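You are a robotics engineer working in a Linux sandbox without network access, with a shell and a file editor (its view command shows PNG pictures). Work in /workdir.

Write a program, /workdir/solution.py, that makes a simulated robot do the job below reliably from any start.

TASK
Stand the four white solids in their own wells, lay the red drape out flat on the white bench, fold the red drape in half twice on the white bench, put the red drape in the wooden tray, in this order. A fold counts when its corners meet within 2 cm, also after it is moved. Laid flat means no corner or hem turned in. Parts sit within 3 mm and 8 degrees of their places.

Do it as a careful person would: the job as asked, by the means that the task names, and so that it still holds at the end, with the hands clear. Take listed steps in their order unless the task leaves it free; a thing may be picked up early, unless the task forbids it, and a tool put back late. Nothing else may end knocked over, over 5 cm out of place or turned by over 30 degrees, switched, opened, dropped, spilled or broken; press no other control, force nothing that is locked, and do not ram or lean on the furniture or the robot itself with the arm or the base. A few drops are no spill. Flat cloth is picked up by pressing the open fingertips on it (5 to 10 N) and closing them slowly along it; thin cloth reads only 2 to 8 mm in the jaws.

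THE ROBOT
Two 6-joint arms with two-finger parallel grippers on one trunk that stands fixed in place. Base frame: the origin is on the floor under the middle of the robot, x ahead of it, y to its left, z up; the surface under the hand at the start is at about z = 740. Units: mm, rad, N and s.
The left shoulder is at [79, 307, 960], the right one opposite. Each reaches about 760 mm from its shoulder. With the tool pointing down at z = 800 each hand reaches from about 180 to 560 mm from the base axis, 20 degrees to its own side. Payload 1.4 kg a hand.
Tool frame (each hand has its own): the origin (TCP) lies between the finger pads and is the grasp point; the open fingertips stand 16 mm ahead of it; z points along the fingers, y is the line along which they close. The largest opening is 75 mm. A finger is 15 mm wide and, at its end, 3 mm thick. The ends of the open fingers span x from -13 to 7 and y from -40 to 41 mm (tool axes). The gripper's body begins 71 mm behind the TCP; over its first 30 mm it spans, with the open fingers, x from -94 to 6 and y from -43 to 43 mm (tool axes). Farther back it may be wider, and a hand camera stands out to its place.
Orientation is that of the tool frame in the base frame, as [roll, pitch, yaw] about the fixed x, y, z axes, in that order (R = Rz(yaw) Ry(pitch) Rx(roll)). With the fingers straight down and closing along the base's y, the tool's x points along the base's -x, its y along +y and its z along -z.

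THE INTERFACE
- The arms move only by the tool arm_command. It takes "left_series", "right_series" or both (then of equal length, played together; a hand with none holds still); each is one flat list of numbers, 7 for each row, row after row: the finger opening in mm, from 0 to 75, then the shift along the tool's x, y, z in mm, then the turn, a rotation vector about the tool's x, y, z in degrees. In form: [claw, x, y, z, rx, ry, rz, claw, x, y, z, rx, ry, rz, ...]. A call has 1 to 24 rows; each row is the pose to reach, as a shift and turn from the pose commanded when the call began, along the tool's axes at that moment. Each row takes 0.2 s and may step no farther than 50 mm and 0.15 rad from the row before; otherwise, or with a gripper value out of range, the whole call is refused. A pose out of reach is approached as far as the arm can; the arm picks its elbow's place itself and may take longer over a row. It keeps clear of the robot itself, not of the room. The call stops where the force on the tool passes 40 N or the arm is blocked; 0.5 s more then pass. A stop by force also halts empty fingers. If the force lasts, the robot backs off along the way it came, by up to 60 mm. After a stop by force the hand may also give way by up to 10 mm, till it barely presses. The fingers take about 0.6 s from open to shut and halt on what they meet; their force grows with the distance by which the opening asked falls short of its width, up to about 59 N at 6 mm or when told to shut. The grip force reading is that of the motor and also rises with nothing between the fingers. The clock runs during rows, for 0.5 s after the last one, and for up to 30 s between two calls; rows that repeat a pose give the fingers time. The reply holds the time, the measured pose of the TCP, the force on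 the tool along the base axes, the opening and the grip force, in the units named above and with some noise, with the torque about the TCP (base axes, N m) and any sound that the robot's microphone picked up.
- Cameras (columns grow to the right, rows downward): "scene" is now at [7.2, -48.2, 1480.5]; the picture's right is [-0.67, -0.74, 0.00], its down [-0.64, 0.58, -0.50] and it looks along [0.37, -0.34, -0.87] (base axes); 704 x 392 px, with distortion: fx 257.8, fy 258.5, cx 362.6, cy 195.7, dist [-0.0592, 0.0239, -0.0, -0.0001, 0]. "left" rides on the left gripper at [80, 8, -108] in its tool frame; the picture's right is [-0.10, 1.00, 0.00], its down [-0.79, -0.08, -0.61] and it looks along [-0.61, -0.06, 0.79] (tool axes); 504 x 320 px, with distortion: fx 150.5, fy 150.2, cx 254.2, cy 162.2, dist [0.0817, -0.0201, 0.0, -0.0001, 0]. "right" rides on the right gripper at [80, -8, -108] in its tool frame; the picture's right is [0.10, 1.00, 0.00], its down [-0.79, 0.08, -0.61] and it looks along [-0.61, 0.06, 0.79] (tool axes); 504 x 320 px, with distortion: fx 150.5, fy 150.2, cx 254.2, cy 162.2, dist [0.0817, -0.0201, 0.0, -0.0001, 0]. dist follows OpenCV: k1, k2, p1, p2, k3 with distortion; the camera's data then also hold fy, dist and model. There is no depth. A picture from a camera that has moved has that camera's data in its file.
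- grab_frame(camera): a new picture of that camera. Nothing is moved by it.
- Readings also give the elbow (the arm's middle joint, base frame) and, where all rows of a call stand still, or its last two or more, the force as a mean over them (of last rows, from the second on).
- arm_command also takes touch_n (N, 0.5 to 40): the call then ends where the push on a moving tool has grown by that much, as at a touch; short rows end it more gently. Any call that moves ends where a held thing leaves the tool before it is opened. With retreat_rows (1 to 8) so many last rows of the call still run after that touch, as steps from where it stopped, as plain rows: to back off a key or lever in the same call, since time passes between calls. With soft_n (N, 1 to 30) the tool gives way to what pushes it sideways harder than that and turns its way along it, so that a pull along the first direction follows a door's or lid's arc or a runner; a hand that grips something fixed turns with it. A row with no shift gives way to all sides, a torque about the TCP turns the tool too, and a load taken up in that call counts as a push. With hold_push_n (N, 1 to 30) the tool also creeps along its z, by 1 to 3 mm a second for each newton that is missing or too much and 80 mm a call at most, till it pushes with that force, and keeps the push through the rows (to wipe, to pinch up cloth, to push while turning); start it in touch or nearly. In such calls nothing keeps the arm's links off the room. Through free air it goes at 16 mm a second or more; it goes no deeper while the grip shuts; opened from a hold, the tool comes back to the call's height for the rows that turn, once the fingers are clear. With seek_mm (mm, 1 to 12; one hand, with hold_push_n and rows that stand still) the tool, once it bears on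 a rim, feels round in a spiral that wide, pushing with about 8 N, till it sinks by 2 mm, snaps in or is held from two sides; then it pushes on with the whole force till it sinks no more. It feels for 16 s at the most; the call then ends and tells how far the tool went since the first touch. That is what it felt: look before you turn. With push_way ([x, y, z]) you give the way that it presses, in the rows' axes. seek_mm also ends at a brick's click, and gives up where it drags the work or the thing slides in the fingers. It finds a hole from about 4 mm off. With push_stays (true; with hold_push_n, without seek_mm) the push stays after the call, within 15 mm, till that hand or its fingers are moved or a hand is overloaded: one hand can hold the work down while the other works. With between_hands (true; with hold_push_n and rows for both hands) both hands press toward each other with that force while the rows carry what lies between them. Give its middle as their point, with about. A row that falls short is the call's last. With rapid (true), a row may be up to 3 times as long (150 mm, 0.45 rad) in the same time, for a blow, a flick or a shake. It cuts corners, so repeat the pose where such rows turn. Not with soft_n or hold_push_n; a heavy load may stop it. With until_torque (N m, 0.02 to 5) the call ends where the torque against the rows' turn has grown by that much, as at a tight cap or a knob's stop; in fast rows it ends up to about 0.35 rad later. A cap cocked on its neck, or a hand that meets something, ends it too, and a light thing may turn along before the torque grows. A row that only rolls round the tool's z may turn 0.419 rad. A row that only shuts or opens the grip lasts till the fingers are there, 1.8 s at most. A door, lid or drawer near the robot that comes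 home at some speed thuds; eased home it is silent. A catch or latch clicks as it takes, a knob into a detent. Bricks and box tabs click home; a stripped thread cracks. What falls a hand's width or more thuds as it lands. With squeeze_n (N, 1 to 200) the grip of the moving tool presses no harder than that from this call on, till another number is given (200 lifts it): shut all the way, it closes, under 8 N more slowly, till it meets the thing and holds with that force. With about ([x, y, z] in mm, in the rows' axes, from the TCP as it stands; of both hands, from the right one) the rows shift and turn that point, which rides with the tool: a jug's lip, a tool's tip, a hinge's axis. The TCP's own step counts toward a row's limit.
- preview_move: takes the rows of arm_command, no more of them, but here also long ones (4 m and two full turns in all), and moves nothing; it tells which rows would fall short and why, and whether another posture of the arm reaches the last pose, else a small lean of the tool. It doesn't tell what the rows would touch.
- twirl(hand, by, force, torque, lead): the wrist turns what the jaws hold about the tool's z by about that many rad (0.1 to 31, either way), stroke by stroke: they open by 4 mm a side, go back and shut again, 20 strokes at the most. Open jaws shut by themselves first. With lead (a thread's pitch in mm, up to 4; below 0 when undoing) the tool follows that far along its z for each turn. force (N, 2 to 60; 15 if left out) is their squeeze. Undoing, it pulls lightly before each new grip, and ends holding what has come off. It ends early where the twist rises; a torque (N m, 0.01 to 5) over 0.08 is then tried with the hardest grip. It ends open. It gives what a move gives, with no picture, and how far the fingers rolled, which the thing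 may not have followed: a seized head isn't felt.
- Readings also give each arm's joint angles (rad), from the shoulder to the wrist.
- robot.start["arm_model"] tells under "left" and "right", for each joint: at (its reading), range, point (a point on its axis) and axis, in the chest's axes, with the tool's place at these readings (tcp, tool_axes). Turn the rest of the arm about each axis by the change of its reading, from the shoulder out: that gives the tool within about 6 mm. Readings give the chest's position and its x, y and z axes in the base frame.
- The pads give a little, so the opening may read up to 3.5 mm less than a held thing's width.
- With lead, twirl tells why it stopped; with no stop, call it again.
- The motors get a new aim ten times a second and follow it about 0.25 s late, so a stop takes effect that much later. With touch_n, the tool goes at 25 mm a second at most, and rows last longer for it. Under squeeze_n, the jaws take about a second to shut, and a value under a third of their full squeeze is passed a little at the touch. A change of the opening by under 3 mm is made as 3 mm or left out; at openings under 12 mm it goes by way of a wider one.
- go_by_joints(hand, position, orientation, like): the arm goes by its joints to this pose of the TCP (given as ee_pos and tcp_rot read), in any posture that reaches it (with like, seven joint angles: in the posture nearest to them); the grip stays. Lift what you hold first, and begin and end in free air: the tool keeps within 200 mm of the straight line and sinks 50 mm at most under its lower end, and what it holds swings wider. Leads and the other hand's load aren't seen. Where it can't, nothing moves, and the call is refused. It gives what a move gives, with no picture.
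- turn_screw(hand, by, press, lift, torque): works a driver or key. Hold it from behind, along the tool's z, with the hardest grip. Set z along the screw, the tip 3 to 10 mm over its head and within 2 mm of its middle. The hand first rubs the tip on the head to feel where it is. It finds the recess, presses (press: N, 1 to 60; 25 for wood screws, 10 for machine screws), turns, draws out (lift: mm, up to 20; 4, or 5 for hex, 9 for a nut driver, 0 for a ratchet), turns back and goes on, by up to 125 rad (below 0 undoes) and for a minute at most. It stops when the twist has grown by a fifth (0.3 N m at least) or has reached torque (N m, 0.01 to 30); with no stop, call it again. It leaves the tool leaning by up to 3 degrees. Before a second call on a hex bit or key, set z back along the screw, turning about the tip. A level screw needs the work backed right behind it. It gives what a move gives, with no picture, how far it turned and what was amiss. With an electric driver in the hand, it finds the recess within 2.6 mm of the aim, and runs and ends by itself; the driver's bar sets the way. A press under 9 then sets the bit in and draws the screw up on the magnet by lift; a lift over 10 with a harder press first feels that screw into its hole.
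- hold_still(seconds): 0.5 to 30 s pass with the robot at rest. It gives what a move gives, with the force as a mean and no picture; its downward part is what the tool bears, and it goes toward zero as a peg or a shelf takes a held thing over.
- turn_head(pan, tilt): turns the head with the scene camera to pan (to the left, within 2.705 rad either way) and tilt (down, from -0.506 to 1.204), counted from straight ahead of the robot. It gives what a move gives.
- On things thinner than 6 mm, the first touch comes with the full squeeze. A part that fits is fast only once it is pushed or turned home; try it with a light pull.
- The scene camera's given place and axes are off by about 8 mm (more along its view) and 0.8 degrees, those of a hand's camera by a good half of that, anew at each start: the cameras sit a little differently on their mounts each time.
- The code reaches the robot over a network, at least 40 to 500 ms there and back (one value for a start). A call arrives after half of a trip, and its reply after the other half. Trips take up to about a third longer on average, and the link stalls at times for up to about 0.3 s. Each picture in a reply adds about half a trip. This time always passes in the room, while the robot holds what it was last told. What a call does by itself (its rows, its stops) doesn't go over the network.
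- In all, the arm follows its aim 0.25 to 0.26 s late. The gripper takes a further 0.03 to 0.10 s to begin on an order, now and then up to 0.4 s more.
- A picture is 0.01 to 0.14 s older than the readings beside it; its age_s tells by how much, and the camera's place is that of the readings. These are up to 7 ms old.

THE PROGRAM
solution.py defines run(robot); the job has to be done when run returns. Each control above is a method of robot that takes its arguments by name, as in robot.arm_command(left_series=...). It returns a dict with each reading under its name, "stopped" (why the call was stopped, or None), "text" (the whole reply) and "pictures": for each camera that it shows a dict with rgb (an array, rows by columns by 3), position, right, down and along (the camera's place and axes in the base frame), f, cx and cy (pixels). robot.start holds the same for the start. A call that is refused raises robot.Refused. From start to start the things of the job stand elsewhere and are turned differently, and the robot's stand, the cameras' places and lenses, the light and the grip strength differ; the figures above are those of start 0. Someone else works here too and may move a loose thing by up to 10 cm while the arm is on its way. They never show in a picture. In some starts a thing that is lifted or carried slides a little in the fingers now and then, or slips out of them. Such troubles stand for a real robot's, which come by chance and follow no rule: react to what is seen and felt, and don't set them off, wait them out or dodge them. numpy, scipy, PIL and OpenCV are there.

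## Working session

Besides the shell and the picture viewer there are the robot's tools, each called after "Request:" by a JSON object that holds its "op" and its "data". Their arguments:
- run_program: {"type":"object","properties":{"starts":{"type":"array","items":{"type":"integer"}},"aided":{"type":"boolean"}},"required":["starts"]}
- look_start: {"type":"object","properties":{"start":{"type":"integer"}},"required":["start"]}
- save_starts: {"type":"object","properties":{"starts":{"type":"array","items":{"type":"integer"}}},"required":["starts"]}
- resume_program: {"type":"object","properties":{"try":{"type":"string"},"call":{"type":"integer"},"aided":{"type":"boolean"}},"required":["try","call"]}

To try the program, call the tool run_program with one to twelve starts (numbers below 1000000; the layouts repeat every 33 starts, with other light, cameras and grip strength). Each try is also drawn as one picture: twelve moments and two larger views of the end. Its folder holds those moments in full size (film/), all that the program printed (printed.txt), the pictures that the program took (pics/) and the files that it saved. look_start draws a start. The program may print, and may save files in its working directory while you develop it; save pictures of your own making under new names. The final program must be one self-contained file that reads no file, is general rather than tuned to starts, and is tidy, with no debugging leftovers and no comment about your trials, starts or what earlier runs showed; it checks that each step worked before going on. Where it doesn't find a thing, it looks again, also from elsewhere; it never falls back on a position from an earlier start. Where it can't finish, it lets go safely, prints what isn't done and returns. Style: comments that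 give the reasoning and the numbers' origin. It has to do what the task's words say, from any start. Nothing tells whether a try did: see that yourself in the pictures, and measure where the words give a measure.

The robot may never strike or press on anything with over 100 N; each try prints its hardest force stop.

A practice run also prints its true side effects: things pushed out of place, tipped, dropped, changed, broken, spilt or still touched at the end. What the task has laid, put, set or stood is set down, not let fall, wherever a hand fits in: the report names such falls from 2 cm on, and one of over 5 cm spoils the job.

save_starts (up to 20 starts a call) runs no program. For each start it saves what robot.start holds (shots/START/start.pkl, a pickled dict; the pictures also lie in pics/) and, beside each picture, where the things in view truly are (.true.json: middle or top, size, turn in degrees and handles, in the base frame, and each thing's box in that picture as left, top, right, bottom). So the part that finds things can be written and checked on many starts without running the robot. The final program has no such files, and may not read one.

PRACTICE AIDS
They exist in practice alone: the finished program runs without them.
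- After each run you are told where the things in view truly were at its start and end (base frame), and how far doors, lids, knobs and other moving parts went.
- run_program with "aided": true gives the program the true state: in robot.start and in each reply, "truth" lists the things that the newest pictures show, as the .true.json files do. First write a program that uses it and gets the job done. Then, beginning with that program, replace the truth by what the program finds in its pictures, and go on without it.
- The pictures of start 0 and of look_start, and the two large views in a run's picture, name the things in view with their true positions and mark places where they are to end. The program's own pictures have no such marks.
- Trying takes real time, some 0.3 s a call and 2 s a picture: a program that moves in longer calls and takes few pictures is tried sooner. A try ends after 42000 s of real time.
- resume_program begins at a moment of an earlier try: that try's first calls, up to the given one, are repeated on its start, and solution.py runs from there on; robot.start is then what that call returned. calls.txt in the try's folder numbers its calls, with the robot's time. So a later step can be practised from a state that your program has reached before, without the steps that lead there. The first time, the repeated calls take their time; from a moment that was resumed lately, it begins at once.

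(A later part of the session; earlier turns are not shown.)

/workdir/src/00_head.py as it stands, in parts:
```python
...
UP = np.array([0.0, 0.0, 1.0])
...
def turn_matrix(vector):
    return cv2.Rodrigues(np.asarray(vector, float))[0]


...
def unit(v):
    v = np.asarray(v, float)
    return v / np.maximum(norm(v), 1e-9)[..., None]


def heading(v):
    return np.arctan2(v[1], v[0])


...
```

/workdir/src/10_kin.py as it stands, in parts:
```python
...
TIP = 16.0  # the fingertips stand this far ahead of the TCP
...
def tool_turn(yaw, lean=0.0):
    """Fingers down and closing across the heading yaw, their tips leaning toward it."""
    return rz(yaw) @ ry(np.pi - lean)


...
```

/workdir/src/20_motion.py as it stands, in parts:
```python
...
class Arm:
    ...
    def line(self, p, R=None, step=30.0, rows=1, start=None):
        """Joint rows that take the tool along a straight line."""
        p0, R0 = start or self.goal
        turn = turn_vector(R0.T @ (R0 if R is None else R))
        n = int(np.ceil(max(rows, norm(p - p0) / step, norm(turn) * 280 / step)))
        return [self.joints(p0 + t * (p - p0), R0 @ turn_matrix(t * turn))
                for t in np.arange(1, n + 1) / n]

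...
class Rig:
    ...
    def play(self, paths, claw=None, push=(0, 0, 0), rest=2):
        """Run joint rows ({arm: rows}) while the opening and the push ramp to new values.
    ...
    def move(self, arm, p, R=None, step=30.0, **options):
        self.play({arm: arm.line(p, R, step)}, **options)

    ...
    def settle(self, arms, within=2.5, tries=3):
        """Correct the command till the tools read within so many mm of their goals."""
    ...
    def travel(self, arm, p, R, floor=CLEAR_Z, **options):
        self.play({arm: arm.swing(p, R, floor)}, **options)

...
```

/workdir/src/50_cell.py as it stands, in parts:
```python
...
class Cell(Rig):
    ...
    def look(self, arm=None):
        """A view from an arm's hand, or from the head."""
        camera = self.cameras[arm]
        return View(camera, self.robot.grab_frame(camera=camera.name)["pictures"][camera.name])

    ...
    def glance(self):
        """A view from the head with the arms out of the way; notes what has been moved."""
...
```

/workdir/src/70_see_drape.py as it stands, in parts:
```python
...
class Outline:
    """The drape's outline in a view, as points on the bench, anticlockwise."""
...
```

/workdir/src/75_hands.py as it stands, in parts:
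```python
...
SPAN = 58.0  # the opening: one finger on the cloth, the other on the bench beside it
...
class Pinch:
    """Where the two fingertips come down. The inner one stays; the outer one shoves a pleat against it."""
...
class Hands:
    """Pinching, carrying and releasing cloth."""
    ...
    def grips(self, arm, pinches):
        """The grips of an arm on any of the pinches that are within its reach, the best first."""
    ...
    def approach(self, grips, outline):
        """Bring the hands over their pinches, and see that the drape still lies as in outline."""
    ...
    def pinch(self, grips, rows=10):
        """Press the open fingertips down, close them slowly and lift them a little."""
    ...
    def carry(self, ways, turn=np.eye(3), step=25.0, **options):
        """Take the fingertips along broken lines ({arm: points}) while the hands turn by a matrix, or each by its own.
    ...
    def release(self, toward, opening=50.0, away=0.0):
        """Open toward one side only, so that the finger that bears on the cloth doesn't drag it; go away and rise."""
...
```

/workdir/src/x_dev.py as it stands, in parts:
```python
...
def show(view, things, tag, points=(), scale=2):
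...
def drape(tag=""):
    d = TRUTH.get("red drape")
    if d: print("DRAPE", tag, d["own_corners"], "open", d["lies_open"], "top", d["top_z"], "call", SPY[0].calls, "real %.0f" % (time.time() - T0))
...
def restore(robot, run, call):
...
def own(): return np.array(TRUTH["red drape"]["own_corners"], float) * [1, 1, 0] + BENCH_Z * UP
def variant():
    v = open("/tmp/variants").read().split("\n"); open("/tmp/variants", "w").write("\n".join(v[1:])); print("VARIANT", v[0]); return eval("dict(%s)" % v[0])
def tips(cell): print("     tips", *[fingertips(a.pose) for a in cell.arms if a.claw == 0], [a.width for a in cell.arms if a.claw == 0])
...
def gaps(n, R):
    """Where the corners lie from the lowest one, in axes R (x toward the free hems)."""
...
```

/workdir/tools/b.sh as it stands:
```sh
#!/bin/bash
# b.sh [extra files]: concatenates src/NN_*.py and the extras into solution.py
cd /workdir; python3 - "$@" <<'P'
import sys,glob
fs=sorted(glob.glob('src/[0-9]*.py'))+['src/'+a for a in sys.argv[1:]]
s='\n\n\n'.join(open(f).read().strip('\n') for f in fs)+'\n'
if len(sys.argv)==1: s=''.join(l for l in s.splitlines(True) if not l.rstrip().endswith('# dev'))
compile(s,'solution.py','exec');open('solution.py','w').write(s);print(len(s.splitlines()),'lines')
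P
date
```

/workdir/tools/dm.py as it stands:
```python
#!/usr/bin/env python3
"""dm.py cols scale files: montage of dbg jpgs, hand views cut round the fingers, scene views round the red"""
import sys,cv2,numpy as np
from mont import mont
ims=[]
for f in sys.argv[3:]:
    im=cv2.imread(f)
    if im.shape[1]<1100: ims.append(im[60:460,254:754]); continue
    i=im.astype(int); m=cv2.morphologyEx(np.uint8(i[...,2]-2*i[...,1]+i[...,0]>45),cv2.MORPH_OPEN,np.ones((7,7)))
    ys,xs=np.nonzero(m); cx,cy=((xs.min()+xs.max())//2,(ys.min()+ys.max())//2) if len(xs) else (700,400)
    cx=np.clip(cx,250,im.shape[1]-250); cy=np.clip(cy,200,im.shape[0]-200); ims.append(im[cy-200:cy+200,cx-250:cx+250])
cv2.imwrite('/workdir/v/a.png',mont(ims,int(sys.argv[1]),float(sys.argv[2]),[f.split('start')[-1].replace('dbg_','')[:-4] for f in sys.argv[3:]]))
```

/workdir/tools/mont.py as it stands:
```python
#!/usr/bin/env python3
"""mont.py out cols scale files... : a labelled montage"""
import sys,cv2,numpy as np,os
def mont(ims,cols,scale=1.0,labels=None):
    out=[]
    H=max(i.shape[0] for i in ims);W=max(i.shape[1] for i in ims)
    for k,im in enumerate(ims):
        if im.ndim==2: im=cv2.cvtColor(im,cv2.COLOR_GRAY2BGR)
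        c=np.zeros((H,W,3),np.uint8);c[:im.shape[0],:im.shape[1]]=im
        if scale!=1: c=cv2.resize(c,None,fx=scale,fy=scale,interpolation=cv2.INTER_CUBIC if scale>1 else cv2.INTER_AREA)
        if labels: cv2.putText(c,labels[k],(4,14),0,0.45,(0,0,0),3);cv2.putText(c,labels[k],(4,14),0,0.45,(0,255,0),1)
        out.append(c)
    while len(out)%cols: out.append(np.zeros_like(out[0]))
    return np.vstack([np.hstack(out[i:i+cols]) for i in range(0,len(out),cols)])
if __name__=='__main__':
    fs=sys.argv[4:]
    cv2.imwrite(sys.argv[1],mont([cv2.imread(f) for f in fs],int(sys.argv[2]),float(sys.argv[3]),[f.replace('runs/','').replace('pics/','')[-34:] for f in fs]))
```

View /workdir/v/a.png

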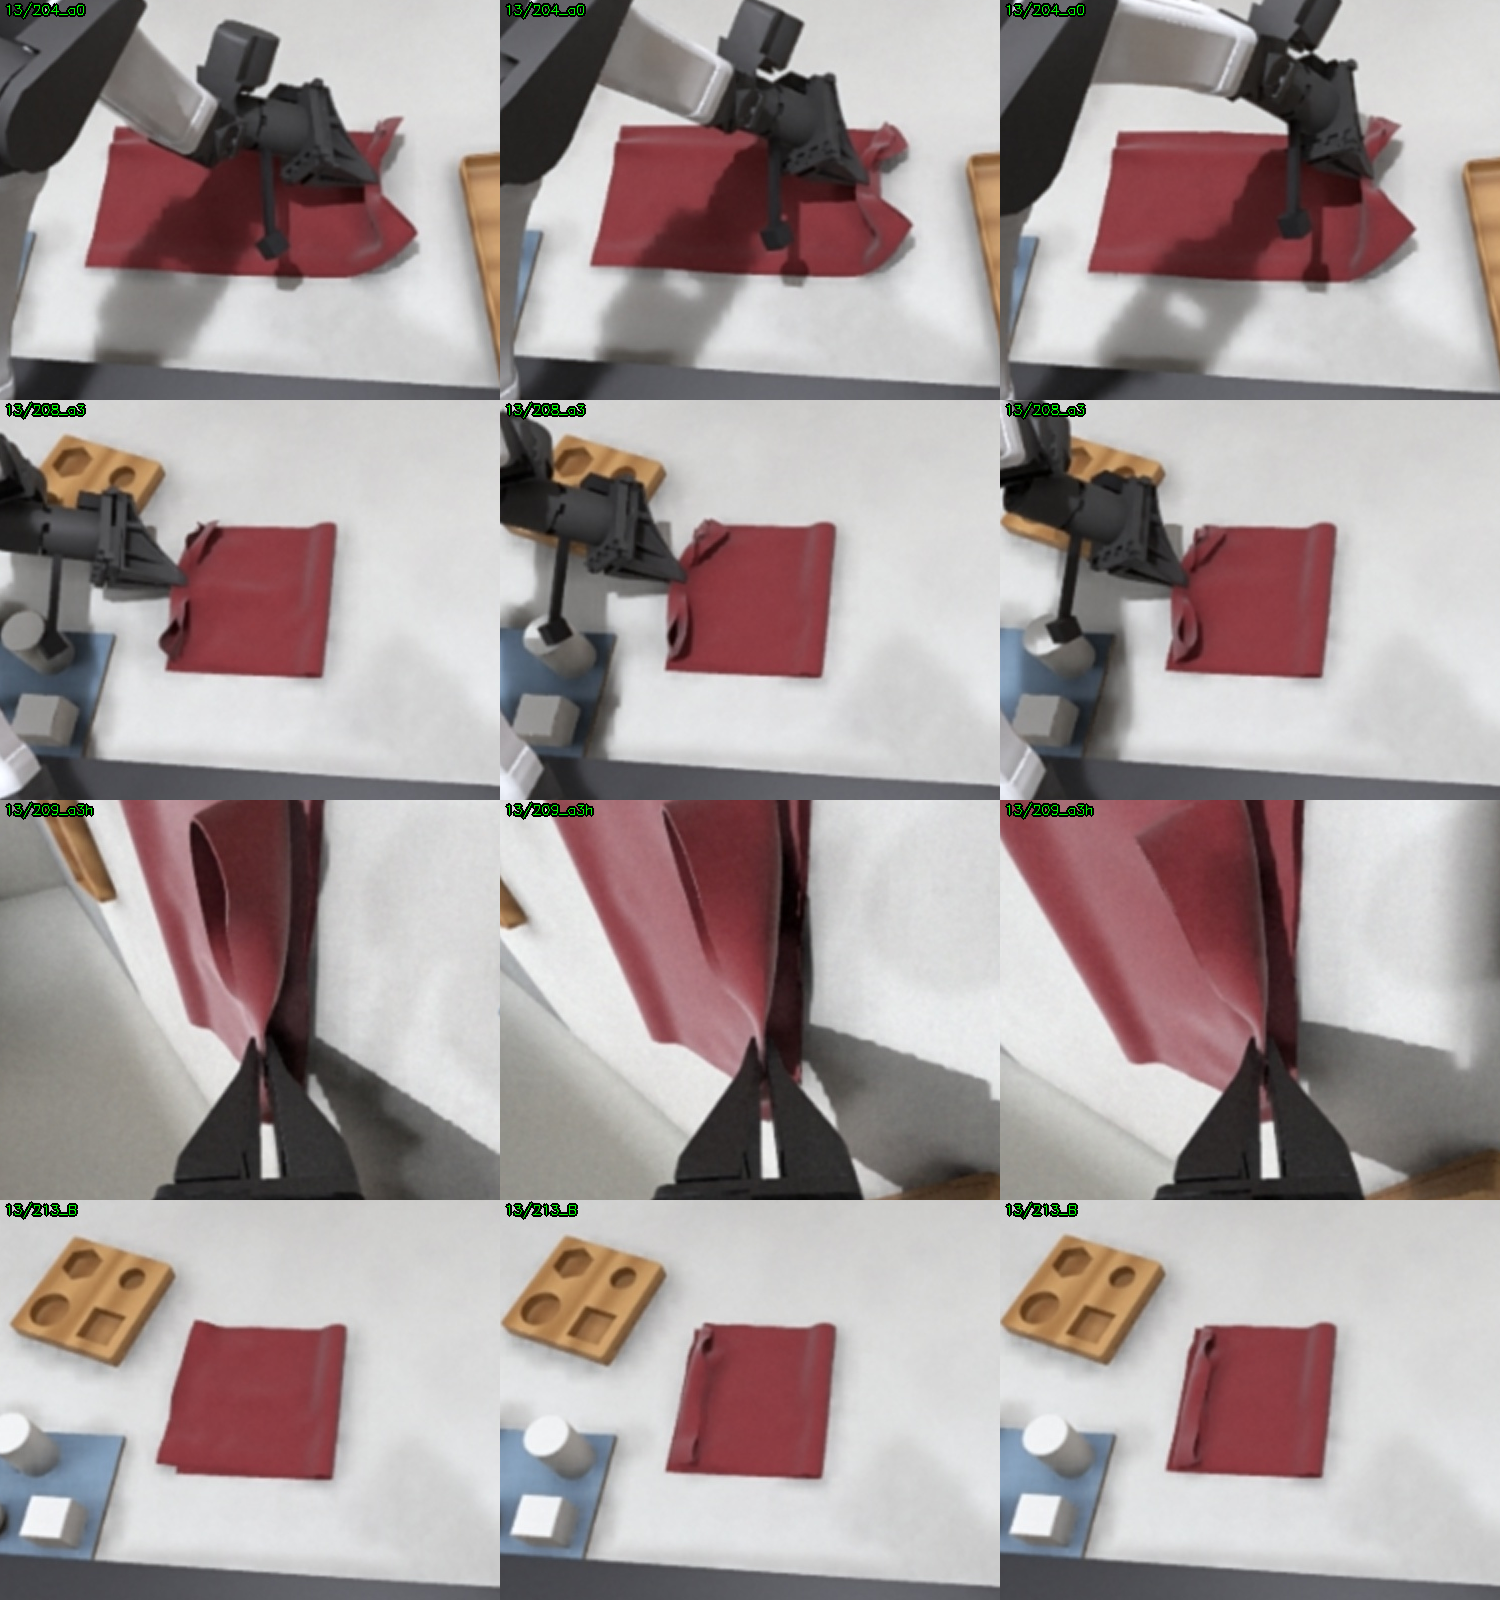

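```bash
cd /workdir
cat > src/x_run.py <<'EOF'


def main(robot):
    v = variant()
    c, more = restore(robot, "031_start13", 188); h = Hands(c); L, R = c.arms; arm = L
    c.look(); o = own(); inward = unit(o[1] - o[2]); back = np.cross(UP, inward)
    inner = o[2] + v.get("at", 92) * back + v.get("bite", 34) * inward
    g = h.grips(arm, [Pinch(inner, inward)])[0]
    h.approach([g], Outline(c.look())); h.pinch([g])
    axis = np.cross(UP, inward)
    def go(x, z, tilt=0, step=12, y=0): h.carry({arm: [inner + x * inward + y * back + z * UP]}, turn_matrix(np.radians(tilt) * axis), step=step)
    def see(t): show(c.look(), [], t); drape(t); tips(c)
    go(v["x0"], v["z0"], v["tilt"]); go(200, v["z"]); go(300, min(v["z"], 50)); go(335, v.get("ze", 20)); see("a")
    if v.get("comb"):
        p, R = arm.goal; c.play({arm: arm.line(p + 9 * R[:, 1] * np.sign(R[2, 1]), rows=4)}, claw=18.0)
        go(335, 26, y=-65); see("b"); go(335, 26, y=65); see("c"); go(385, 26, y=65); go(385, 120, y=65)
    else:
        h.release(UP, v["open"], v["away"] * inward); see("b")
    if v.get("sweep"):
        R = tool_turn(heading(inward) - np.pi / 2)
        def at(x, z): return inner + x * inward + (z + TIP) * UP
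        c.travel(arm, at(270, 90), R, claw=0.0); c.move(arm, at(270, 30)); c.settle([arm]); c.move(arm, at(270, v["sweep"]), step=6); c.settle([arm]); see("c"); c.move(arm, at(375, v["sweep"]), step=10); tips(c); c.move(arm, at(375, 100))
    show(c.glance(), [], "d"); drape("B"); gaps(2, np.array([inward, back, UP]).T)
EOF
tools/b.sh x_dev.py x_run.py
cat > /tmp/variants <<'EOF'
x0=20, z0=50, z=50, tilt=72, open=24, away=50, ze=26
x0=20, z0=45, z=50, tilt=42, open=24, away=50, sweep=15
x0=20, z0=45, z=50, tilt=45, comb=1
EOF
```

```text
2558 lines
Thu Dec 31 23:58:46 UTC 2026
```

Request:
{"op": "resume_program", "data": {"try": "031_start13", "call": 188, "aided": true}}

```text
start 13: the program ran to its end; ended at 462 s after 23 calls; force stops 0; side effects: drape tray was pushed out of place; picture: runs/054_start13/film.png
truly, at the start (base frame, mm): wooden holder middle [520.0, 469.0, 752.0], turned -16.0 degrees; white cube middle [220.0, 420.0, 770.0], turned -90.0 degrees; white cylinder middle [300.0, 421.0, 783.0], turned -90.0 degrees; white six-sided prism middle [321.0, 556.0, 776.0], turned -94.0 degrees; white ball middle [219.0, 504.0, 774.0], turned -90.0 degrees; red drape middle [450.0, 168.0, 758.0], its own corners [[489.0, 214.0, 741.0], [359.0, 281.0, 741.0], [456.0, 122.0, 743.0], [552.0, 99.0, 741.0]], 24% lying open; drape tray top [337.0, -213.0, 745.0], turned -81.0 degrees; parts board middle [259.0, 462.0, 747.0], turned -90.0 degrees; wooden tray middle [337.0, -213.0, 754.0], turned -81.0 degrees
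truly, at the end (base frame, mm): wooden holder middle [520.0, 469.0, 752.0], turned -16.0 degrees; white cube middle [220.0, 420.0, 770.0], turned -90.0 degrees; white cylinder middle [296.0, 496.0, 783.0], turned -90.0 degrees; white six-sided prism middle [321.0, 557.0, 776.0], turned -94.0 degrees; white ball middle [219.0, 504.0, 774.0], turned -90.0 degrees; red drape middle [398.0, 232.0, 744.0], its own corners [[484.0, 313.0, 745.0], [489.0, 320.0, 741.0], [473.0, 276.0, 745.0], [470.0, 297.0, 764.0]], 25% lying open; white bench top [496.0, 140.0, 740.0], turned 90.0 degrees; drape tray top [339.0, -268.0, 745.0], turned -81.0 degrees; parts board middle [260.0, 463.0, 747.0], turned -90.0 degrees
```

Request:
{"op": "resume_program", "data": {"try": "031_start13", "call": 188, "aided": true}}

```text
start 13: the program ran to its end; ended at 473 s after 31 calls; force stops 0; side effects: drape tray was pushed out of place; picture: runs/055_start13/film.png
truly, at the start (base frame, mm): wooden holder middle [520.0, 469.0, 752.0], turned -16.0 degrees; white cube middle [220.0, 420.0, 770.0], turned -90.0 degrees; white cylinder middle [300.0, 421.0, 783.0], turned -90.0 degrees; white six-sided prism middle [321.0, 556.0, 776.0], turned -94.0 degrees; white ball middle [219.0, 504.0, 774.0], turned -90.0 degrees; red drape middle [450.0, 168.0, 758.0], its own corners [[489.0, 214.0, 741.0], [359.0, 281.0, 741.0], [456.0, 122.0, 743.0], [552.0, 99.0, 741.0]], 24% lying open; drape tray top [337.0, -213.0, 745.0], turned -81.0 degrees; parts board middle [259.0, 462.0, 747.0], turned -90.0 degrees; wooden tray middle [337.0, -213.0, 754.0], turned -81.0 degrees
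truly, at the end (base frame, mm): wooden holder middle [520.0, 469.0, 752.0], turned -16.0 degrees; white cube middle [220.0, 420.0, 770.0], turned -90.0 degrees; white cylinder middle [300.0, 421.0, 783.0], turned -90.0 degrees; white six-sided prism middle [321.0, 556.0, 776.0], turned -94.0 degrees; white ball middle [219.0, 504.0, 774.0], turned -90.0 degrees; red drape middle [399.0, 232.0, 743.0], its own corners [[483.0, 315.0, 742.0], [489.0, 321.0, 741.0], [491.0, 326.0, 759.0], [481.0, 326.0, 747.0]], 26% lying open; white bench top [496.0, 140.0, 740.0], turned 90.0 degrees; drape tray top [339.0, -268.0, 745.0], turned -81.0 degrees; parts board middle [259.0, 462.0, 747.0], turned -90.0 degrees
```

Request:
{"op": "resume_program", "data": {"try": "031_start13", "call": 188, "aided": true}}

```text
start 13: the program ran to its end; ended at 468 s after 27 calls; force stops 0; side effects: drape tray was pushed out of place; picture: runs/056_start13/film.png
truly, at the start (base frame, mm): wooden holder middle [520.0, 469.0, 752.0], turned -16.0 degrees; white cube middle [220.0, 420.0, 770.0], turned -90.0 degrees; white cylinder middle [300.0, 421.0, 783.0], turned -90.0 degrees; white six-sided prism middle [321.0, 556.0, 776.0], turned -94.0 degrees; white ball middle [219.0, 504.0, 774.0], turned -90.0 degrees; red drape middle [450.0, 168.0, 758.0], its own corners [[489.0, 214.0, 741.0], [359.0, 281.0, 741.0], [456.0, 122.0, 743.0], [552.0, 99.0, 741.0]], 24% lying open; drape tray top [337.0, -213.0, 745.0], turned -81.0 degrees; parts board middle [259.0, 462.0, 747.0], turned -90.0 degrees; wooden tray middle [337.0, -213.0, 754.0], turned -81.0 degrees
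truly, at the end (base frame, mm): wooden holder middle [520.0, 469.0, 752.0], turned -16.0 degrees; white cube middle [220.0, 420.0, 770.0], turned -90.0 degrees; white cylinder middle [290.0, 434.0, 783.0], turned -69.0 degrees; white six-sided prism middle [321.0, 556.0, 776.0], turned -94.0 degrees; white ball middle [219.0, 504.0, 774.0], turned -90.0 degrees; red drape middle [397.0, 232.0, 743.0], its own corners [[483.0, 312.0, 747.0], [488.0, 318.0, 741.0], [468.0, 271.0, 744.0], [475.0, 329.0, 748.0]], 26% lying open; white bench top [496.0, 140.0, 740.0], turned 90.0 degrees; drape tray top [339.0, -268.0, 745.0], turned -81.0 degrees; parts board middle [259.0, 462.0, 747.0], turned -90.0 degrees
```

```bash
cd /workdir && for d in $(ls -d runs/* | tail -3); do echo $d; grep -v "refind\|pressed\|shut\|agreement" $d/log.txt; done; python3 tools/dm.py 4 0.8 runs/055*/dbg*.jpg runs/056*/dbg*.jpg runs/054*/dbg*.jpg
```

```text
runs/054_start13
VARIANT x0=20, z0=50, z=50, tilt=72, open=24, away=50, ze=26
   widths [4.4] call 201
   lack 0.00 [4. 0. 0.] 0.0 s
   lack 0.00 [2. 1. 0.] 0.0 s
   lack 0.00 [0. 0. 0.] 0.0 s
DRAPE a [[476, 314, 747], [488, 320, 741], [475, 276, 757], [475, 298, 776]] open 0.24 top 801.0 call 206 real 72
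     tips [395.8 301.  784.4] [4.1]
   lack 0.00 [ 5. -1.  3.] 0.0 s
DRAPE b [[484, 313, 745], [489, 320, 741], [473, 276, 745], [470, 297, 764]] open 0.25 top 773.0 call 209 real 87
     tips []
DRAPE B [[484, 313, 745], [489, 320, 741], [473, 276, 745], [470, 297, 764]] open 0.25 top 773.0 call 211 real 90
GAPS2 [-7.  5.  4.] [-43.  17.   4.] [-22.  20.  23.] worst 47 xy 47
real 90
runs/055_start13
VARIANT x0=20, z0=45, z=50, tilt=42, open=24, away=50, sweep=15
   widths [5.1] call 201
DRAPE a [[477, 315, 748], [488, 321, 741], [480, 271, 759], [477, 294, 772]] open 0.24 top 783.0 call 206 real 62
     tips [396.5 304.4 760.8] [4.8]
DRAPE b [[483, 315, 742], [489, 321, 741], [491, 326, 759], [481, 326, 747]] open 0.26 top 759.0 call 209 real 76
     tips []
DRAPE c [[483, 315, 742], [489, 321, 741], [491, 326, 759], [481, 326, 747]] open 0.26 top 759.0 call 215 real 81
     tips [401.  236.4 754.2] [0]
     tips [399.8 344.6 757.2] [0]
DRAPE B [[483, 315, 742], [489, 321, 741], [491, 326, 759], [481, 326, 747]] open 0.26 top 759.0 call 219 real 87
GAPS2 [-6.  6.  1.] [5. 8. 6.] [ 5. -2. 18.] worst 22 xy 14
real 87
runs/056_start13
VARIANT x0=20, z0=45, z=50, tilt=45, comb=1
   widths [4.8] call 201
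DRAPE a [[477, 313, 747], [488, 318, 741], [481, 271, 758], [479, 294, 770]] open 0.24 top 792.0 call 206 real 73
     tips [398.1 304.5 761. ] [4.4]
DRAPE b [[481, 311, 749], [489, 317, 741], [480, 279, 771], [475, 303, 769]] open 0.26 top 773.0 call 209 real 87
     tips []
DRAPE c [[483, 312, 746], [488, 318, 741], [469, 272, 745], [475, 329, 748]] open 0.26 top 762.0 call 211 real 101
     tips []
DRAPE B [[483, 312, 747], [488, 318, 741], [468, 271, 744], [475, 329, 748]] open 0.26 top 762.0 call 215 real 110
GAPS2 [-46.  22.   3.] [-6.  5.  6.] [11. 13.  7.] worst 59 xy 58
real 110
```

View /workdir/v/a.png

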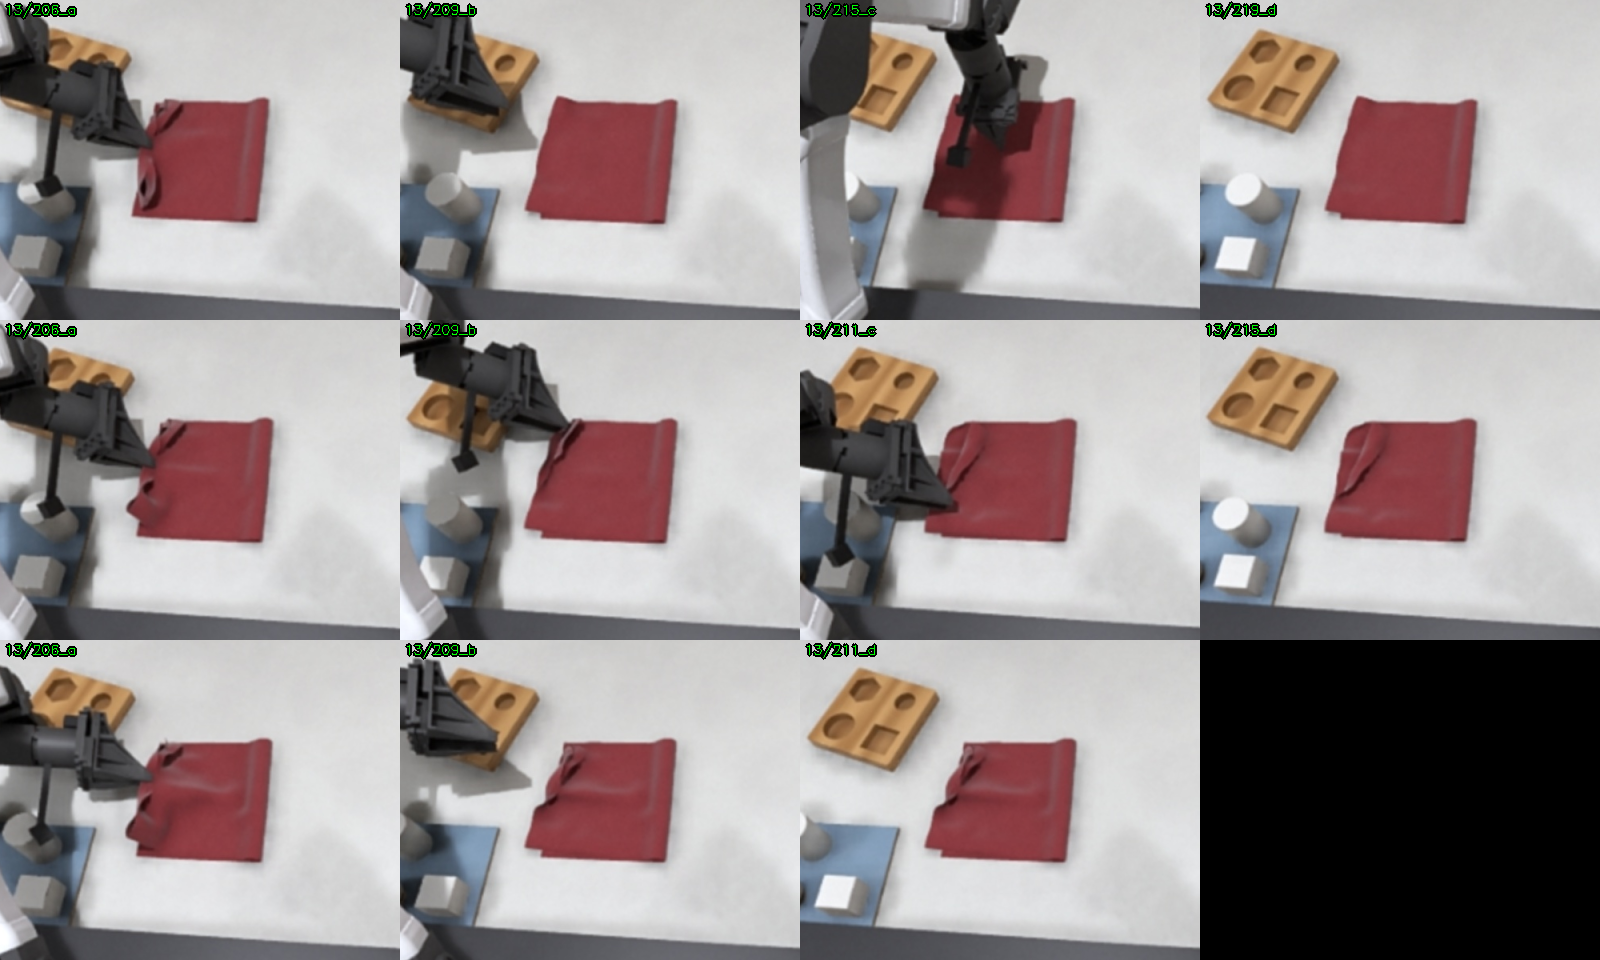

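```bash
cd /workdir && cat > /tmp/variants <<'EOF'
x0=20, z0=45, z=50, tilt=50, open=24, away=50, at=72
x0=20, z0=45, z=50, tilt=50, open=24, away=50, at=52
x0=20, z0=35, z=35, tilt=50, open=24, away=50, at=62, ze=16
EOF
```

```text
(no output)
```

Request:
{"op": "resume_program", "data": {"try": "031_start13", "call": 188, "aided": true}}

```text
start 13: the program ran to its end; ended at 461 s after 23 calls; force stops 0; side effects: drape tray was pushed out of place; picture: runs/057_start13/film.png
truly, at the start (base frame, mm): wooden holder middle [520.0, 469.0, 752.0], turned -16.0 degrees; white cube middle [220.0, 420.0, 770.0], turned -90.0 degrees; white cylinder middle [300.0, 421.0, 783.0], turned -90.0 degrees; white six-sided prism middle [321.0, 556.0, 776.0], turned -94.0 degrees; white ball middle [219.0, 504.0, 774.0], turned -90.0 degrees; red drape middle [450.0, 168.0, 758.0], its own corners [[489.0, 214.0, 741.0], [359.0, 281.0, 741.0], [456.0, 122.0, 743.0], [552.0, 99.0, 741.0]], 24% lying open; drape tray top [337.0, -213.0, 745.0], turned -81.0 degrees; parts board middle [259.0, 462.0, 747.0], turned -90.0 degrees; wooden tray middle [337.0, -213.0, 754.0], turned -81.0 degrees
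truly, at the end (base frame, mm): wooden holder middle [520.0, 469.0, 752.0], turned -16.0 degrees; white cube middle [220.0, 420.0, 770.0], turned -90.0 degrees; white cylinder middle [300.0, 421.0, 783.0], turned -90.0 degrees; white six-sided prism middle [321.0, 556.0, 776.0], turned -94.0 degrees; white ball middle [219.0, 504.0, 774.0], turned -90.0 degrees; red drape middle [403.0, 230.0, 744.0], its own corners [[483.0, 312.0, 742.0], [489.0, 317.0, 741.0], [486.0, 276.0, 745.0], [482.0, 334.0, 744.0]], 25% lying open; white bench top [496.0, 140.0, 740.0], turned 90.0 degrees; drape tray top [339.0, -268.0, 745.0], turned -81.0 degrees; parts board middle [259.0, 462.0, 747.0], turned -90.0 degrees
```

Request:
{"op": "resume_program", "data": {"try": "031_start13", "call": 188, "aided": true}}

```text
start 13: the program ran to its end; ended at 461 s after 23 calls; force stops 0; side effects: drape tray was pushed out of place; picture: runs/058_start13/film.png
truly, at the start (base frame, mm): wooden holder middle [520.0, 469.0, 752.0], turned -16.0 degrees; white cube middle [220.0, 420.0, 770.0], turned -90.0 degrees; white cylinder middle [300.0, 421.0, 783.0], turned -90.0 degrees; white six-sided prism middle [321.0, 556.0, 776.0], turned -94.0 degrees; white ball middle [219.0, 504.0, 774.0], turned -90.0 degrees; red drape middle [450.0, 168.0, 758.0], its own corners [[489.0, 214.0, 741.0], [359.0, 281.0, 741.0], [456.0, 122.0, 743.0], [552.0, 99.0, 741.0]], 24% lying open; drape tray top [337.0, -213.0, 745.0], turned -81.0 degrees; parts board middle [259.0, 462.0, 747.0], turned -90.0 degrees; wooden tray middle [337.0, -213.0, 754.0], turned -81.0 degrees
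truly, at the end (base frame, mm): wooden holder middle [520.0, 469.0, 752.0], turned -16.0 degrees; white cube middle [220.0, 420.0, 770.0], turned -90.0 degrees; white cylinder middle [298.0, 436.0, 783.0], turned -88.0 degrees; white six-sided prism middle [321.0, 556.0, 776.0], turned -94.0 degrees; white ball middle [219.0, 504.0, 774.0], turned -90.0 degrees; red drape middle [404.0, 230.0, 745.0], its own corners [[483.0, 315.0, 742.0], [491.0, 320.0, 741.0], [495.0, 316.0, 767.0], [482.0, 331.0, 746.0]], 25% lying open; white bench top [496.0, 140.0, 740.0], turned 90.0 degrees; drape tray top [339.0, -268.0, 745.0], turned -81.0 degrees; parts board middle [259.0, 462.0, 747.0], turned -90.0 degrees
```

Request:
{"op": "resume_program", "data": {"try": "031_start13", "call": 188, "aided": true}}

```text
start 13: the program ran to its end; ended at 461 s after 23 calls; force stops 0; side effects: drape tray was pushed out of place; picture: runs/059_start13/film.png
truly, at the start (base frame, mm): wooden holder middle [520.0, 469.0, 752.0], turned -16.0 degrees; white cube middle [220.0, 420.0, 770.0], turned -90.0 degrees; white cylinder middle [300.0, 421.0, 783.0], turned -90.0 degrees; white six-sided prism middle [321.0, 556.0, 776.0], turned -94.0 degrees; white ball middle [219.0, 504.0, 774.0], turned -90.0 degrees; red drape middle [450.0, 168.0, 758.0], its own corners [[489.0, 214.0, 741.0], [359.0, 281.0, 741.0], [456.0, 122.0, 743.0], [552.0, 99.0, 741.0]], 24% lying open; drape tray top [337.0, -213.0, 745.0], turned -81.0 degrees; parts board middle [259.0, 462.0, 747.0], turned -90.0 degrees; wooden tray middle [337.0, -213.0, 754.0], turned -81.0 degrees
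truly, at the end (base frame, mm): wooden holder middle [520.0, 469.0, 752.0], turned -16.0 degrees; white cube middle [220.0, 420.0, 770.0], turned -90.0 degrees; white cylinder middle [296.0, 435.0, 783.0], turned -86.0 degrees; white six-sided prism middle [321.0, 556.0, 776.0], turned -94.0 degrees; white ball middle [219.0, 504.0, 774.0], turned -90.0 degrees; red drape middle [402.0, 232.0, 743.0], its own corners [[486.0, 313.0, 742.0], [491.0, 319.0, 741.0], [492.0, 328.0, 763.0], [488.0, 331.0, 743.0]], 27% lying open; white bench top [496.0, 140.0, 740.0], turned 90.0 degrees; drape tray top [339.0, -268.0, 745.0], turned -81.0 degrees; parts board middle [259.0, 462.0, 747.0], turned -90.0 degrees
```

```bash
cd /workdir && for d in $(ls -d runs/* | tail -3); do echo $d; grep -v "refind\|pressed\|shut\|agreement\|lack\|DRAPE b\|tips \[\]" $d/log.txt; done; python3 tools/dm.py 3 0.9 runs/05[789]*/dbg*_a.jpg runs/05[789]*/dbg*_d.jpg
```

```text
runs/057_start13
VARIANT x0=20, z0=45, z=50, tilt=50, open=24, away=50, at=72
   widths [3.1] call 201
DRAPE a [[480, 313, 746], [489, 317, 741], [480, 275, 752], [479, 296, 772]] open 0.24 top 793.0 call 206 real 65
     tips [417.1 306.9 759.1] [3.1]
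DRAPE B [[483, 312, 742], [489, 317, 741], [486, 276, 745], [482, 334, 744]] open 0.25 top 780.0 call 211 real 80
GAPS2 [-5.  6.  1.] [17.  6.  3.] [-41.   4.   4.] worst 58 xy 58
real 80
runs/058_start13
VARIANT x0=20, z0=45, z=50, tilt=50, open=24, away=50, at=52
   widths [4.1] call 201
DRAPE a [[480, 315, 748], [491, 320, 741], [484, 284, 775], [476, 320, 779]] open 0.24 top 788.0 call 206 real 64
     tips [438.8 307.6 761.8] [3.7]
DRAPE B [[483, 315, 742], [491, 320, 741], [495, 316, 767], [482, 331, 746]] open 0.25 top 778.0 call 211 real 82
GAPS2 [-5.  8.  1.] [11.  9.  5.] [-4. -4. 26.] worst 29 xy 20
real 82
runs/059_start13
VARIANT x0=20, z0=35, z=35, tilt=50, open=24, away=50, at=62, ze=16
   widths [4.1] call 201
DRAPE a [[479, 314, 748], [491, 319, 741], [478, 278, 770], [482, 305, 776]] open 0.24 top 779.0 call 206 real 61
     tips [429.8 307.8 757.4] [4.1]
DRAPE B [[486, 313, 742], [491, 319, 741], [492, 328, 763], [488, 331, 743]] open 0.27 top 763.0 call 211 real 78
GAPS2 [-6.  5.  1.] [12.  3.  2.] [ 9. -1. 22.] worst 26 xy 18
real 78
```

View /workdir/v/a.png

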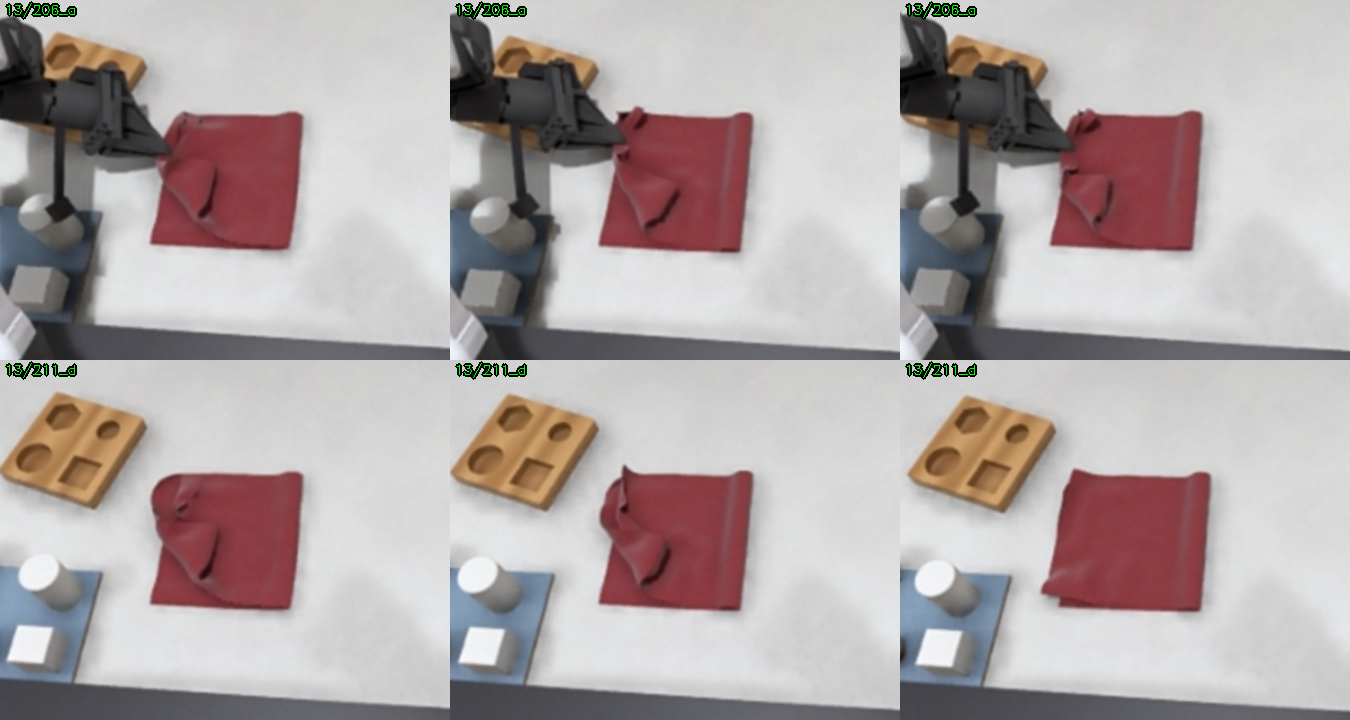

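```bash
cd /workdir && grep -h "DRAPE\|VARIANT" runs/04[345]*/log.txt | cut -c1-150; cp src/x_run.py old/x_fold2_roll.py
cat > src/x_run.py <<'EOF'


def main(robot):
    v = variant()
    c, more = restore(robot, "031_start13", 188); h = Hands(c); L, R = c.arms; arm = L
    c.look(); o = own(); inward = unit(o[1] - o[2]); back = np.cross(UP, inward)
    mid = o.mean(0) + v.get("at", 88) * back
    p = Pinch(mid + SPAN / 2 * inward, inward); p.inner = p.p
    g = h.grips(arm, [p])[0]
    h.approach([g], Outline(c.look())); h.pinch([g])
    def go(x, z, step=12): h.carry({arm: [mid + x * inward + z * UP]}, step=step)
    def see(t): show(c.look(), [], t); drape(t); tips(c)
    go(0, 90); see("a"); go(0, 170); see("b"); go(-60, 215); see("c"); show(c.look(arm), [], "ch"); go(0, 160); see("d"); go(70, 100); see("e"); go(150, 14)
    h.release(inward, 42)
    show(c.glance(), [], "f"); drape("B"); gaps(2, np.array([-inward, back, UP]).T)
EOF
tools/b.sh x_dev.py x_run.py
cat > /tmp/variants <<'EOF'
at=88
EOF
```

```text
VARIANT inset=(85, 34), w=58, peak=150, tilt=50
DRAPE got [[476, 317, 747], [489, 324, 741], [485, -63, 741], [483, -54, 757]] open 0.48 top 780.0 call 199 real 23
DRAPE top [[476, 317, 747], [489, 324, 741], [472, 133, 871], [476, 152, 888]] open 0.27 top 902.0 call 202 real 37
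DRAPE near [[476, 318, 747], [489, 324, 741], [475, 223, 808], [477, 246, 823]] open 0.26 top 833.0 call 205 real 47
DRAPE over [[476, 318, 747], [489, 324, 741], [478, 254, 764], [477, 279, 778]] open 0.25 top 783.0 call 208 real 63
DRAPE up [[481, 318, 747], [489, 324, 741], [493, 309, 764], [482, 312, 750]] open 0.26 top 764.0 call 211 real 78
DRAPE B [[481, 318, 747], [489, 324, 741], [493, 309, 764], [482, 312, 750]] open 0.26 top 764.0 call 213 real 81
VARIANT inset=(30, 34), w=58, peak=150, tilt=50
DRAPE got [[480, 311, 747], [493, 317, 741], [493, -35, 776], [483, -35, 782]] open 0.47 top 793.0 call 199 real 27
DRAPE top [[480, 313, 747], [493, 319, 741], [490, 174, 900], [480, 177, 902]] open 0.28 top 909.0 call 202 real 43
DRAPE near [[480, 314, 747], [493, 320, 741], [486, 270, 827], [477, 272, 829]] open 0.25 top 836.0 call 205 real 52
DRAPE over [[482, 316, 748], [492, 321, 741], [479, 299, 771], [470, 301, 772]] open 0.25 top 779.0 call 209 real 67
DRAPE up [[484, 316, 747], [493, 321, 741], [482, 311, 758], [477, 312, 755]] open 0.25 top 774.0 call 212 real 78
DRAPE B [[484, 316, 747], [493, 321, 741], [482, 311, 758], [477, 312, 755]] open 0.25 top 774.0 call 214 real 82
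2550 lines
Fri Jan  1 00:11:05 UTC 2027
```

Request:
{"op": "resume_program", "data": {"try": "031_start13", "call": 188, "aided": true}}

```text
start 13: the program ran to its end; ended at 439 s after 12 calls; force stops 0; side effects: drape tray was pushed out of place; picture: runs/060_start13/film.png
truly, at the start (base frame, mm): wooden holder middle [520.0, 469.0, 752.0], turned -16.0 degrees; white cube middle [220.0, 420.0, 770.0], turned -90.0 degrees; white cylinder middle [300.0, 421.0, 783.0], turned -90.0 degrees; white six-sided prism middle [321.0, 556.0, 776.0], turned -94.0 degrees; white ball middle [219.0, 504.0, 774.0], turned -90.0 degrees; red drape middle [450.0, 168.0, 758.0], its own corners [[489.0, 214.0, 741.0], [359.0, 281.0, 741.0], [456.0, 122.0, 743.0], [552.0, 99.0, 741.0]], 24% lying open; drape tray top [337.0, -213.0, 745.0], turned -81.0 degrees; parts board middle [259.0, 462.0, 747.0], turned -90.0 degrees; wooden tray middle [337.0, -213.0, 754.0], turned -81.0 degrees
truly, at the end (base frame, mm): wooden holder middle [520.0, 469.0, 752.0], turned -16.0 degrees; white six-sided prism middle [321.0, 556.0, 776.0], turned -94.0 degrees; white ball middle [219.0, 504.0, 774.0], turned -90.0 degrees; red drape middle [402.0, 147.0, 742.0], its own corners [[476.0, 338.0, 747.0], [488.0, 344.0, 741.0], [503.0, -41.0, 741.0], [490.0, -30.0, 750.0]], 50% lying open; white bench top [496.0, 140.0, 740.0], turned 90.0 degrees; drape tray top [339.0, -268.0, 745.0], turned -81.0 degrees; parts board middle [259.0, 462.0, 747.0], turned -90.0 degrees; wooden tray middle [339.0, -268.0, 754.0], turned -81.0 degrees
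```

```bash
cd /workdir && for d in $(ls -d runs/* | tail -1); do echo $d; grep -v "refind\|pressed\|shut\|agreement\|lack\|tips \[\]" $d/log.txt; done; python3 tools/dm.py 4 0.8 $d/dbg*.jpg
```

```text
runs/060_start13
VARIANT at=88
   widths [0] call 199
Traceback (most recent call last):
  File "solution.py", line 2500, in run
    try: main(Spy(robot))
         ~~~~^^^^^^^^^^^^
  File "solution.py", line 2548, in main
    go(0, 90); see("a"); go(0, 170); see("b"); go(-60, 215); see("c"); show(c.look(arm), [], "ch"); go(0, 160); see("d"); go(70, 100); see("e"); go(150, 14)
    ~~^^^^^^^
  File "solution.py", line 2546, in go
    def go(x, z, step=12): h.carry({arm: [mid + x * inward + z * UP]}, step=step)
                           ~~~~~~~^^^^^^^^^^^^^^^^^^^^^^^^^^^^^^^^^^^^^^^^^^^^^^^
  File "solution.py", line 2058, in carry
    raise Failed("the drape has slipped from the fingers")
<run_path>.Failed: the drape has slipped from the fingers

real 29[ WARN:0@0.008] global loadsave.cpp:275 findDecoder imread_('runs/060_start13/dbg*.jpg'): can't open/read file: check file path/integrity
Traceback (most recent call last):
  File "/workdir/tools/dm.py", line 8, in <module>
    if im.shape[1]<1100: ims.append(im[60:460,254:754]); continue
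       ^^^^^^^^
AttributeError: 'NoneType' object has no attribute 'shape'
```

View /workdir/v/a.png

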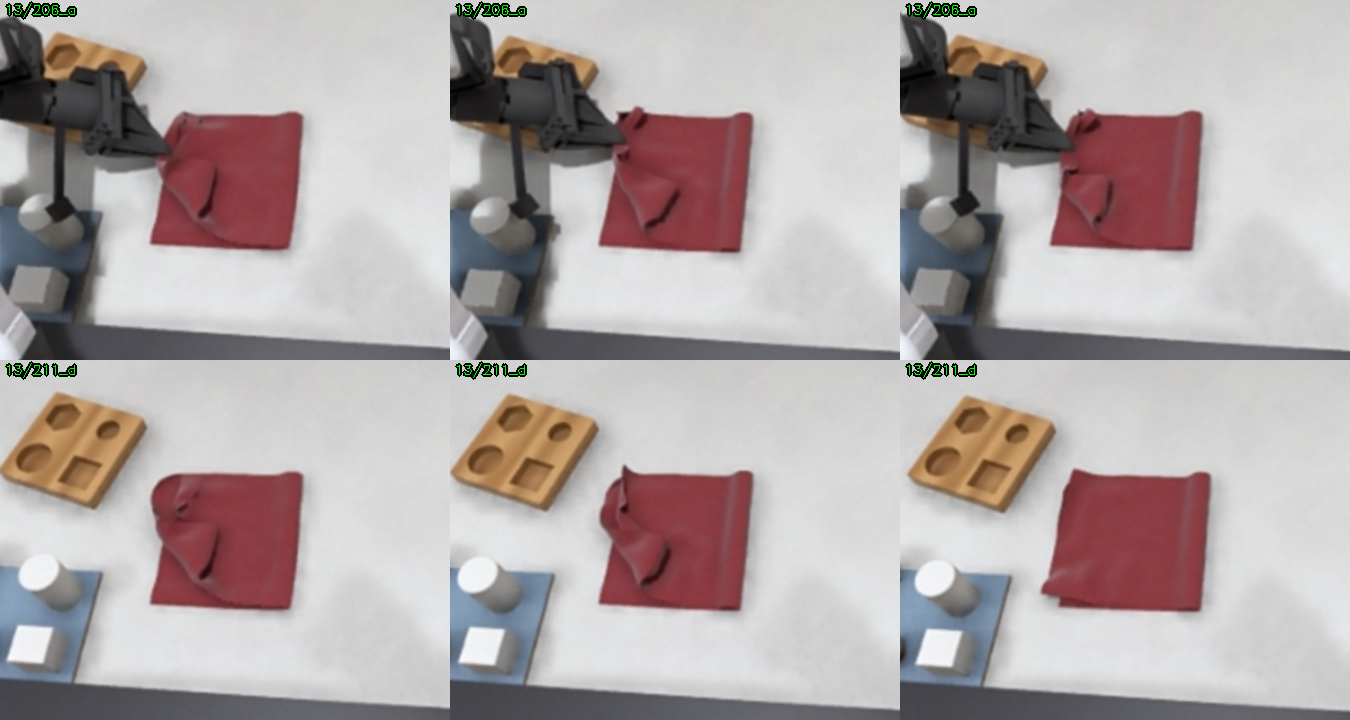

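```bash
cd /workdir && sed -i 's/^    v = variant()$/    v = variant(); globals().update({k: x for k, x in v.items() if k.isupper()})/' src/x_run.py && tools/b.sh x_dev.py x_run.py && echo 'at=88, TIPPED=0.0, SPAN=72.0, PRESS=9.0' > /tmp/variants
```

```text
2550 lines
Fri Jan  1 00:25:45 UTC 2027
```

Request:
{"op": "resume_program", "data": {"try": "031_start13", "call": 188, "aided": true}}

```text
start 13: the program ran to its end; ended at 467 s after 27 calls; force stops 0; side effects: drape tray was pushed out of place; picture: runs/061_start13/film.png
truly, at the start (base frame, mm): wooden holder middle [520.0, 469.0, 752.0], turned -16.0 degrees; white cube middle [220.0, 420.0, 770.0], turned -90.0 degrees; white cylinder middle [300.0, 421.0, 783.0], turned -90.0 degrees; white six-sided prism middle [321.0, 556.0, 776.0], turned -94.0 degrees; white ball middle [219.0, 504.0, 774.0], turned -90.0 degrees; red drape middle [450.0, 168.0, 758.0], its own corners [[489.0, 214.0, 741.0], [359.0, 281.0, 741.0], [456.0, 122.0, 743.0], [552.0, 99.0, 741.0]], 24% lying open; drape tray top [337.0, -213.0, 745.0], turned -81.0 degrees; parts board middle [259.0, 462.0, 747.0], turned -90.0 degrees; wooden tray middle [337.0, -213.0, 754.0], turned -81.0 degrees
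truly, at the end (base frame, mm): wooden holder middle [520.0, 469.0, 752.0], turned -16.0 degrees; white cube middle [220.0, 420.0, 770.0], turned -90.0 degrees; white cylinder middle [300.0, 421.0, 783.0], turned -90.0 degrees; white six-sided prism middle [321.0, 556.0, 776.0], turned -94.0 degrees; white ball middle [219.0, 504.0, 774.0], turned -90.0 degrees; red drape middle [389.0, 203.0, 749.0], its own corners [[465.0, 152.0, 740.0], [474.0, 123.0, 743.0], [472.0, 82.0, 745.0], [451.0, 99.0, 750.0]], 25% lying open; white bench top [496.0, 140.0, 740.0], turned 90.0 degrees; drape tray top [339.0, -268.0, 745.0], turned -81.0 degrees; parts board middle [259.0, 462.0, 747.0], turned -90.0 degrees
```

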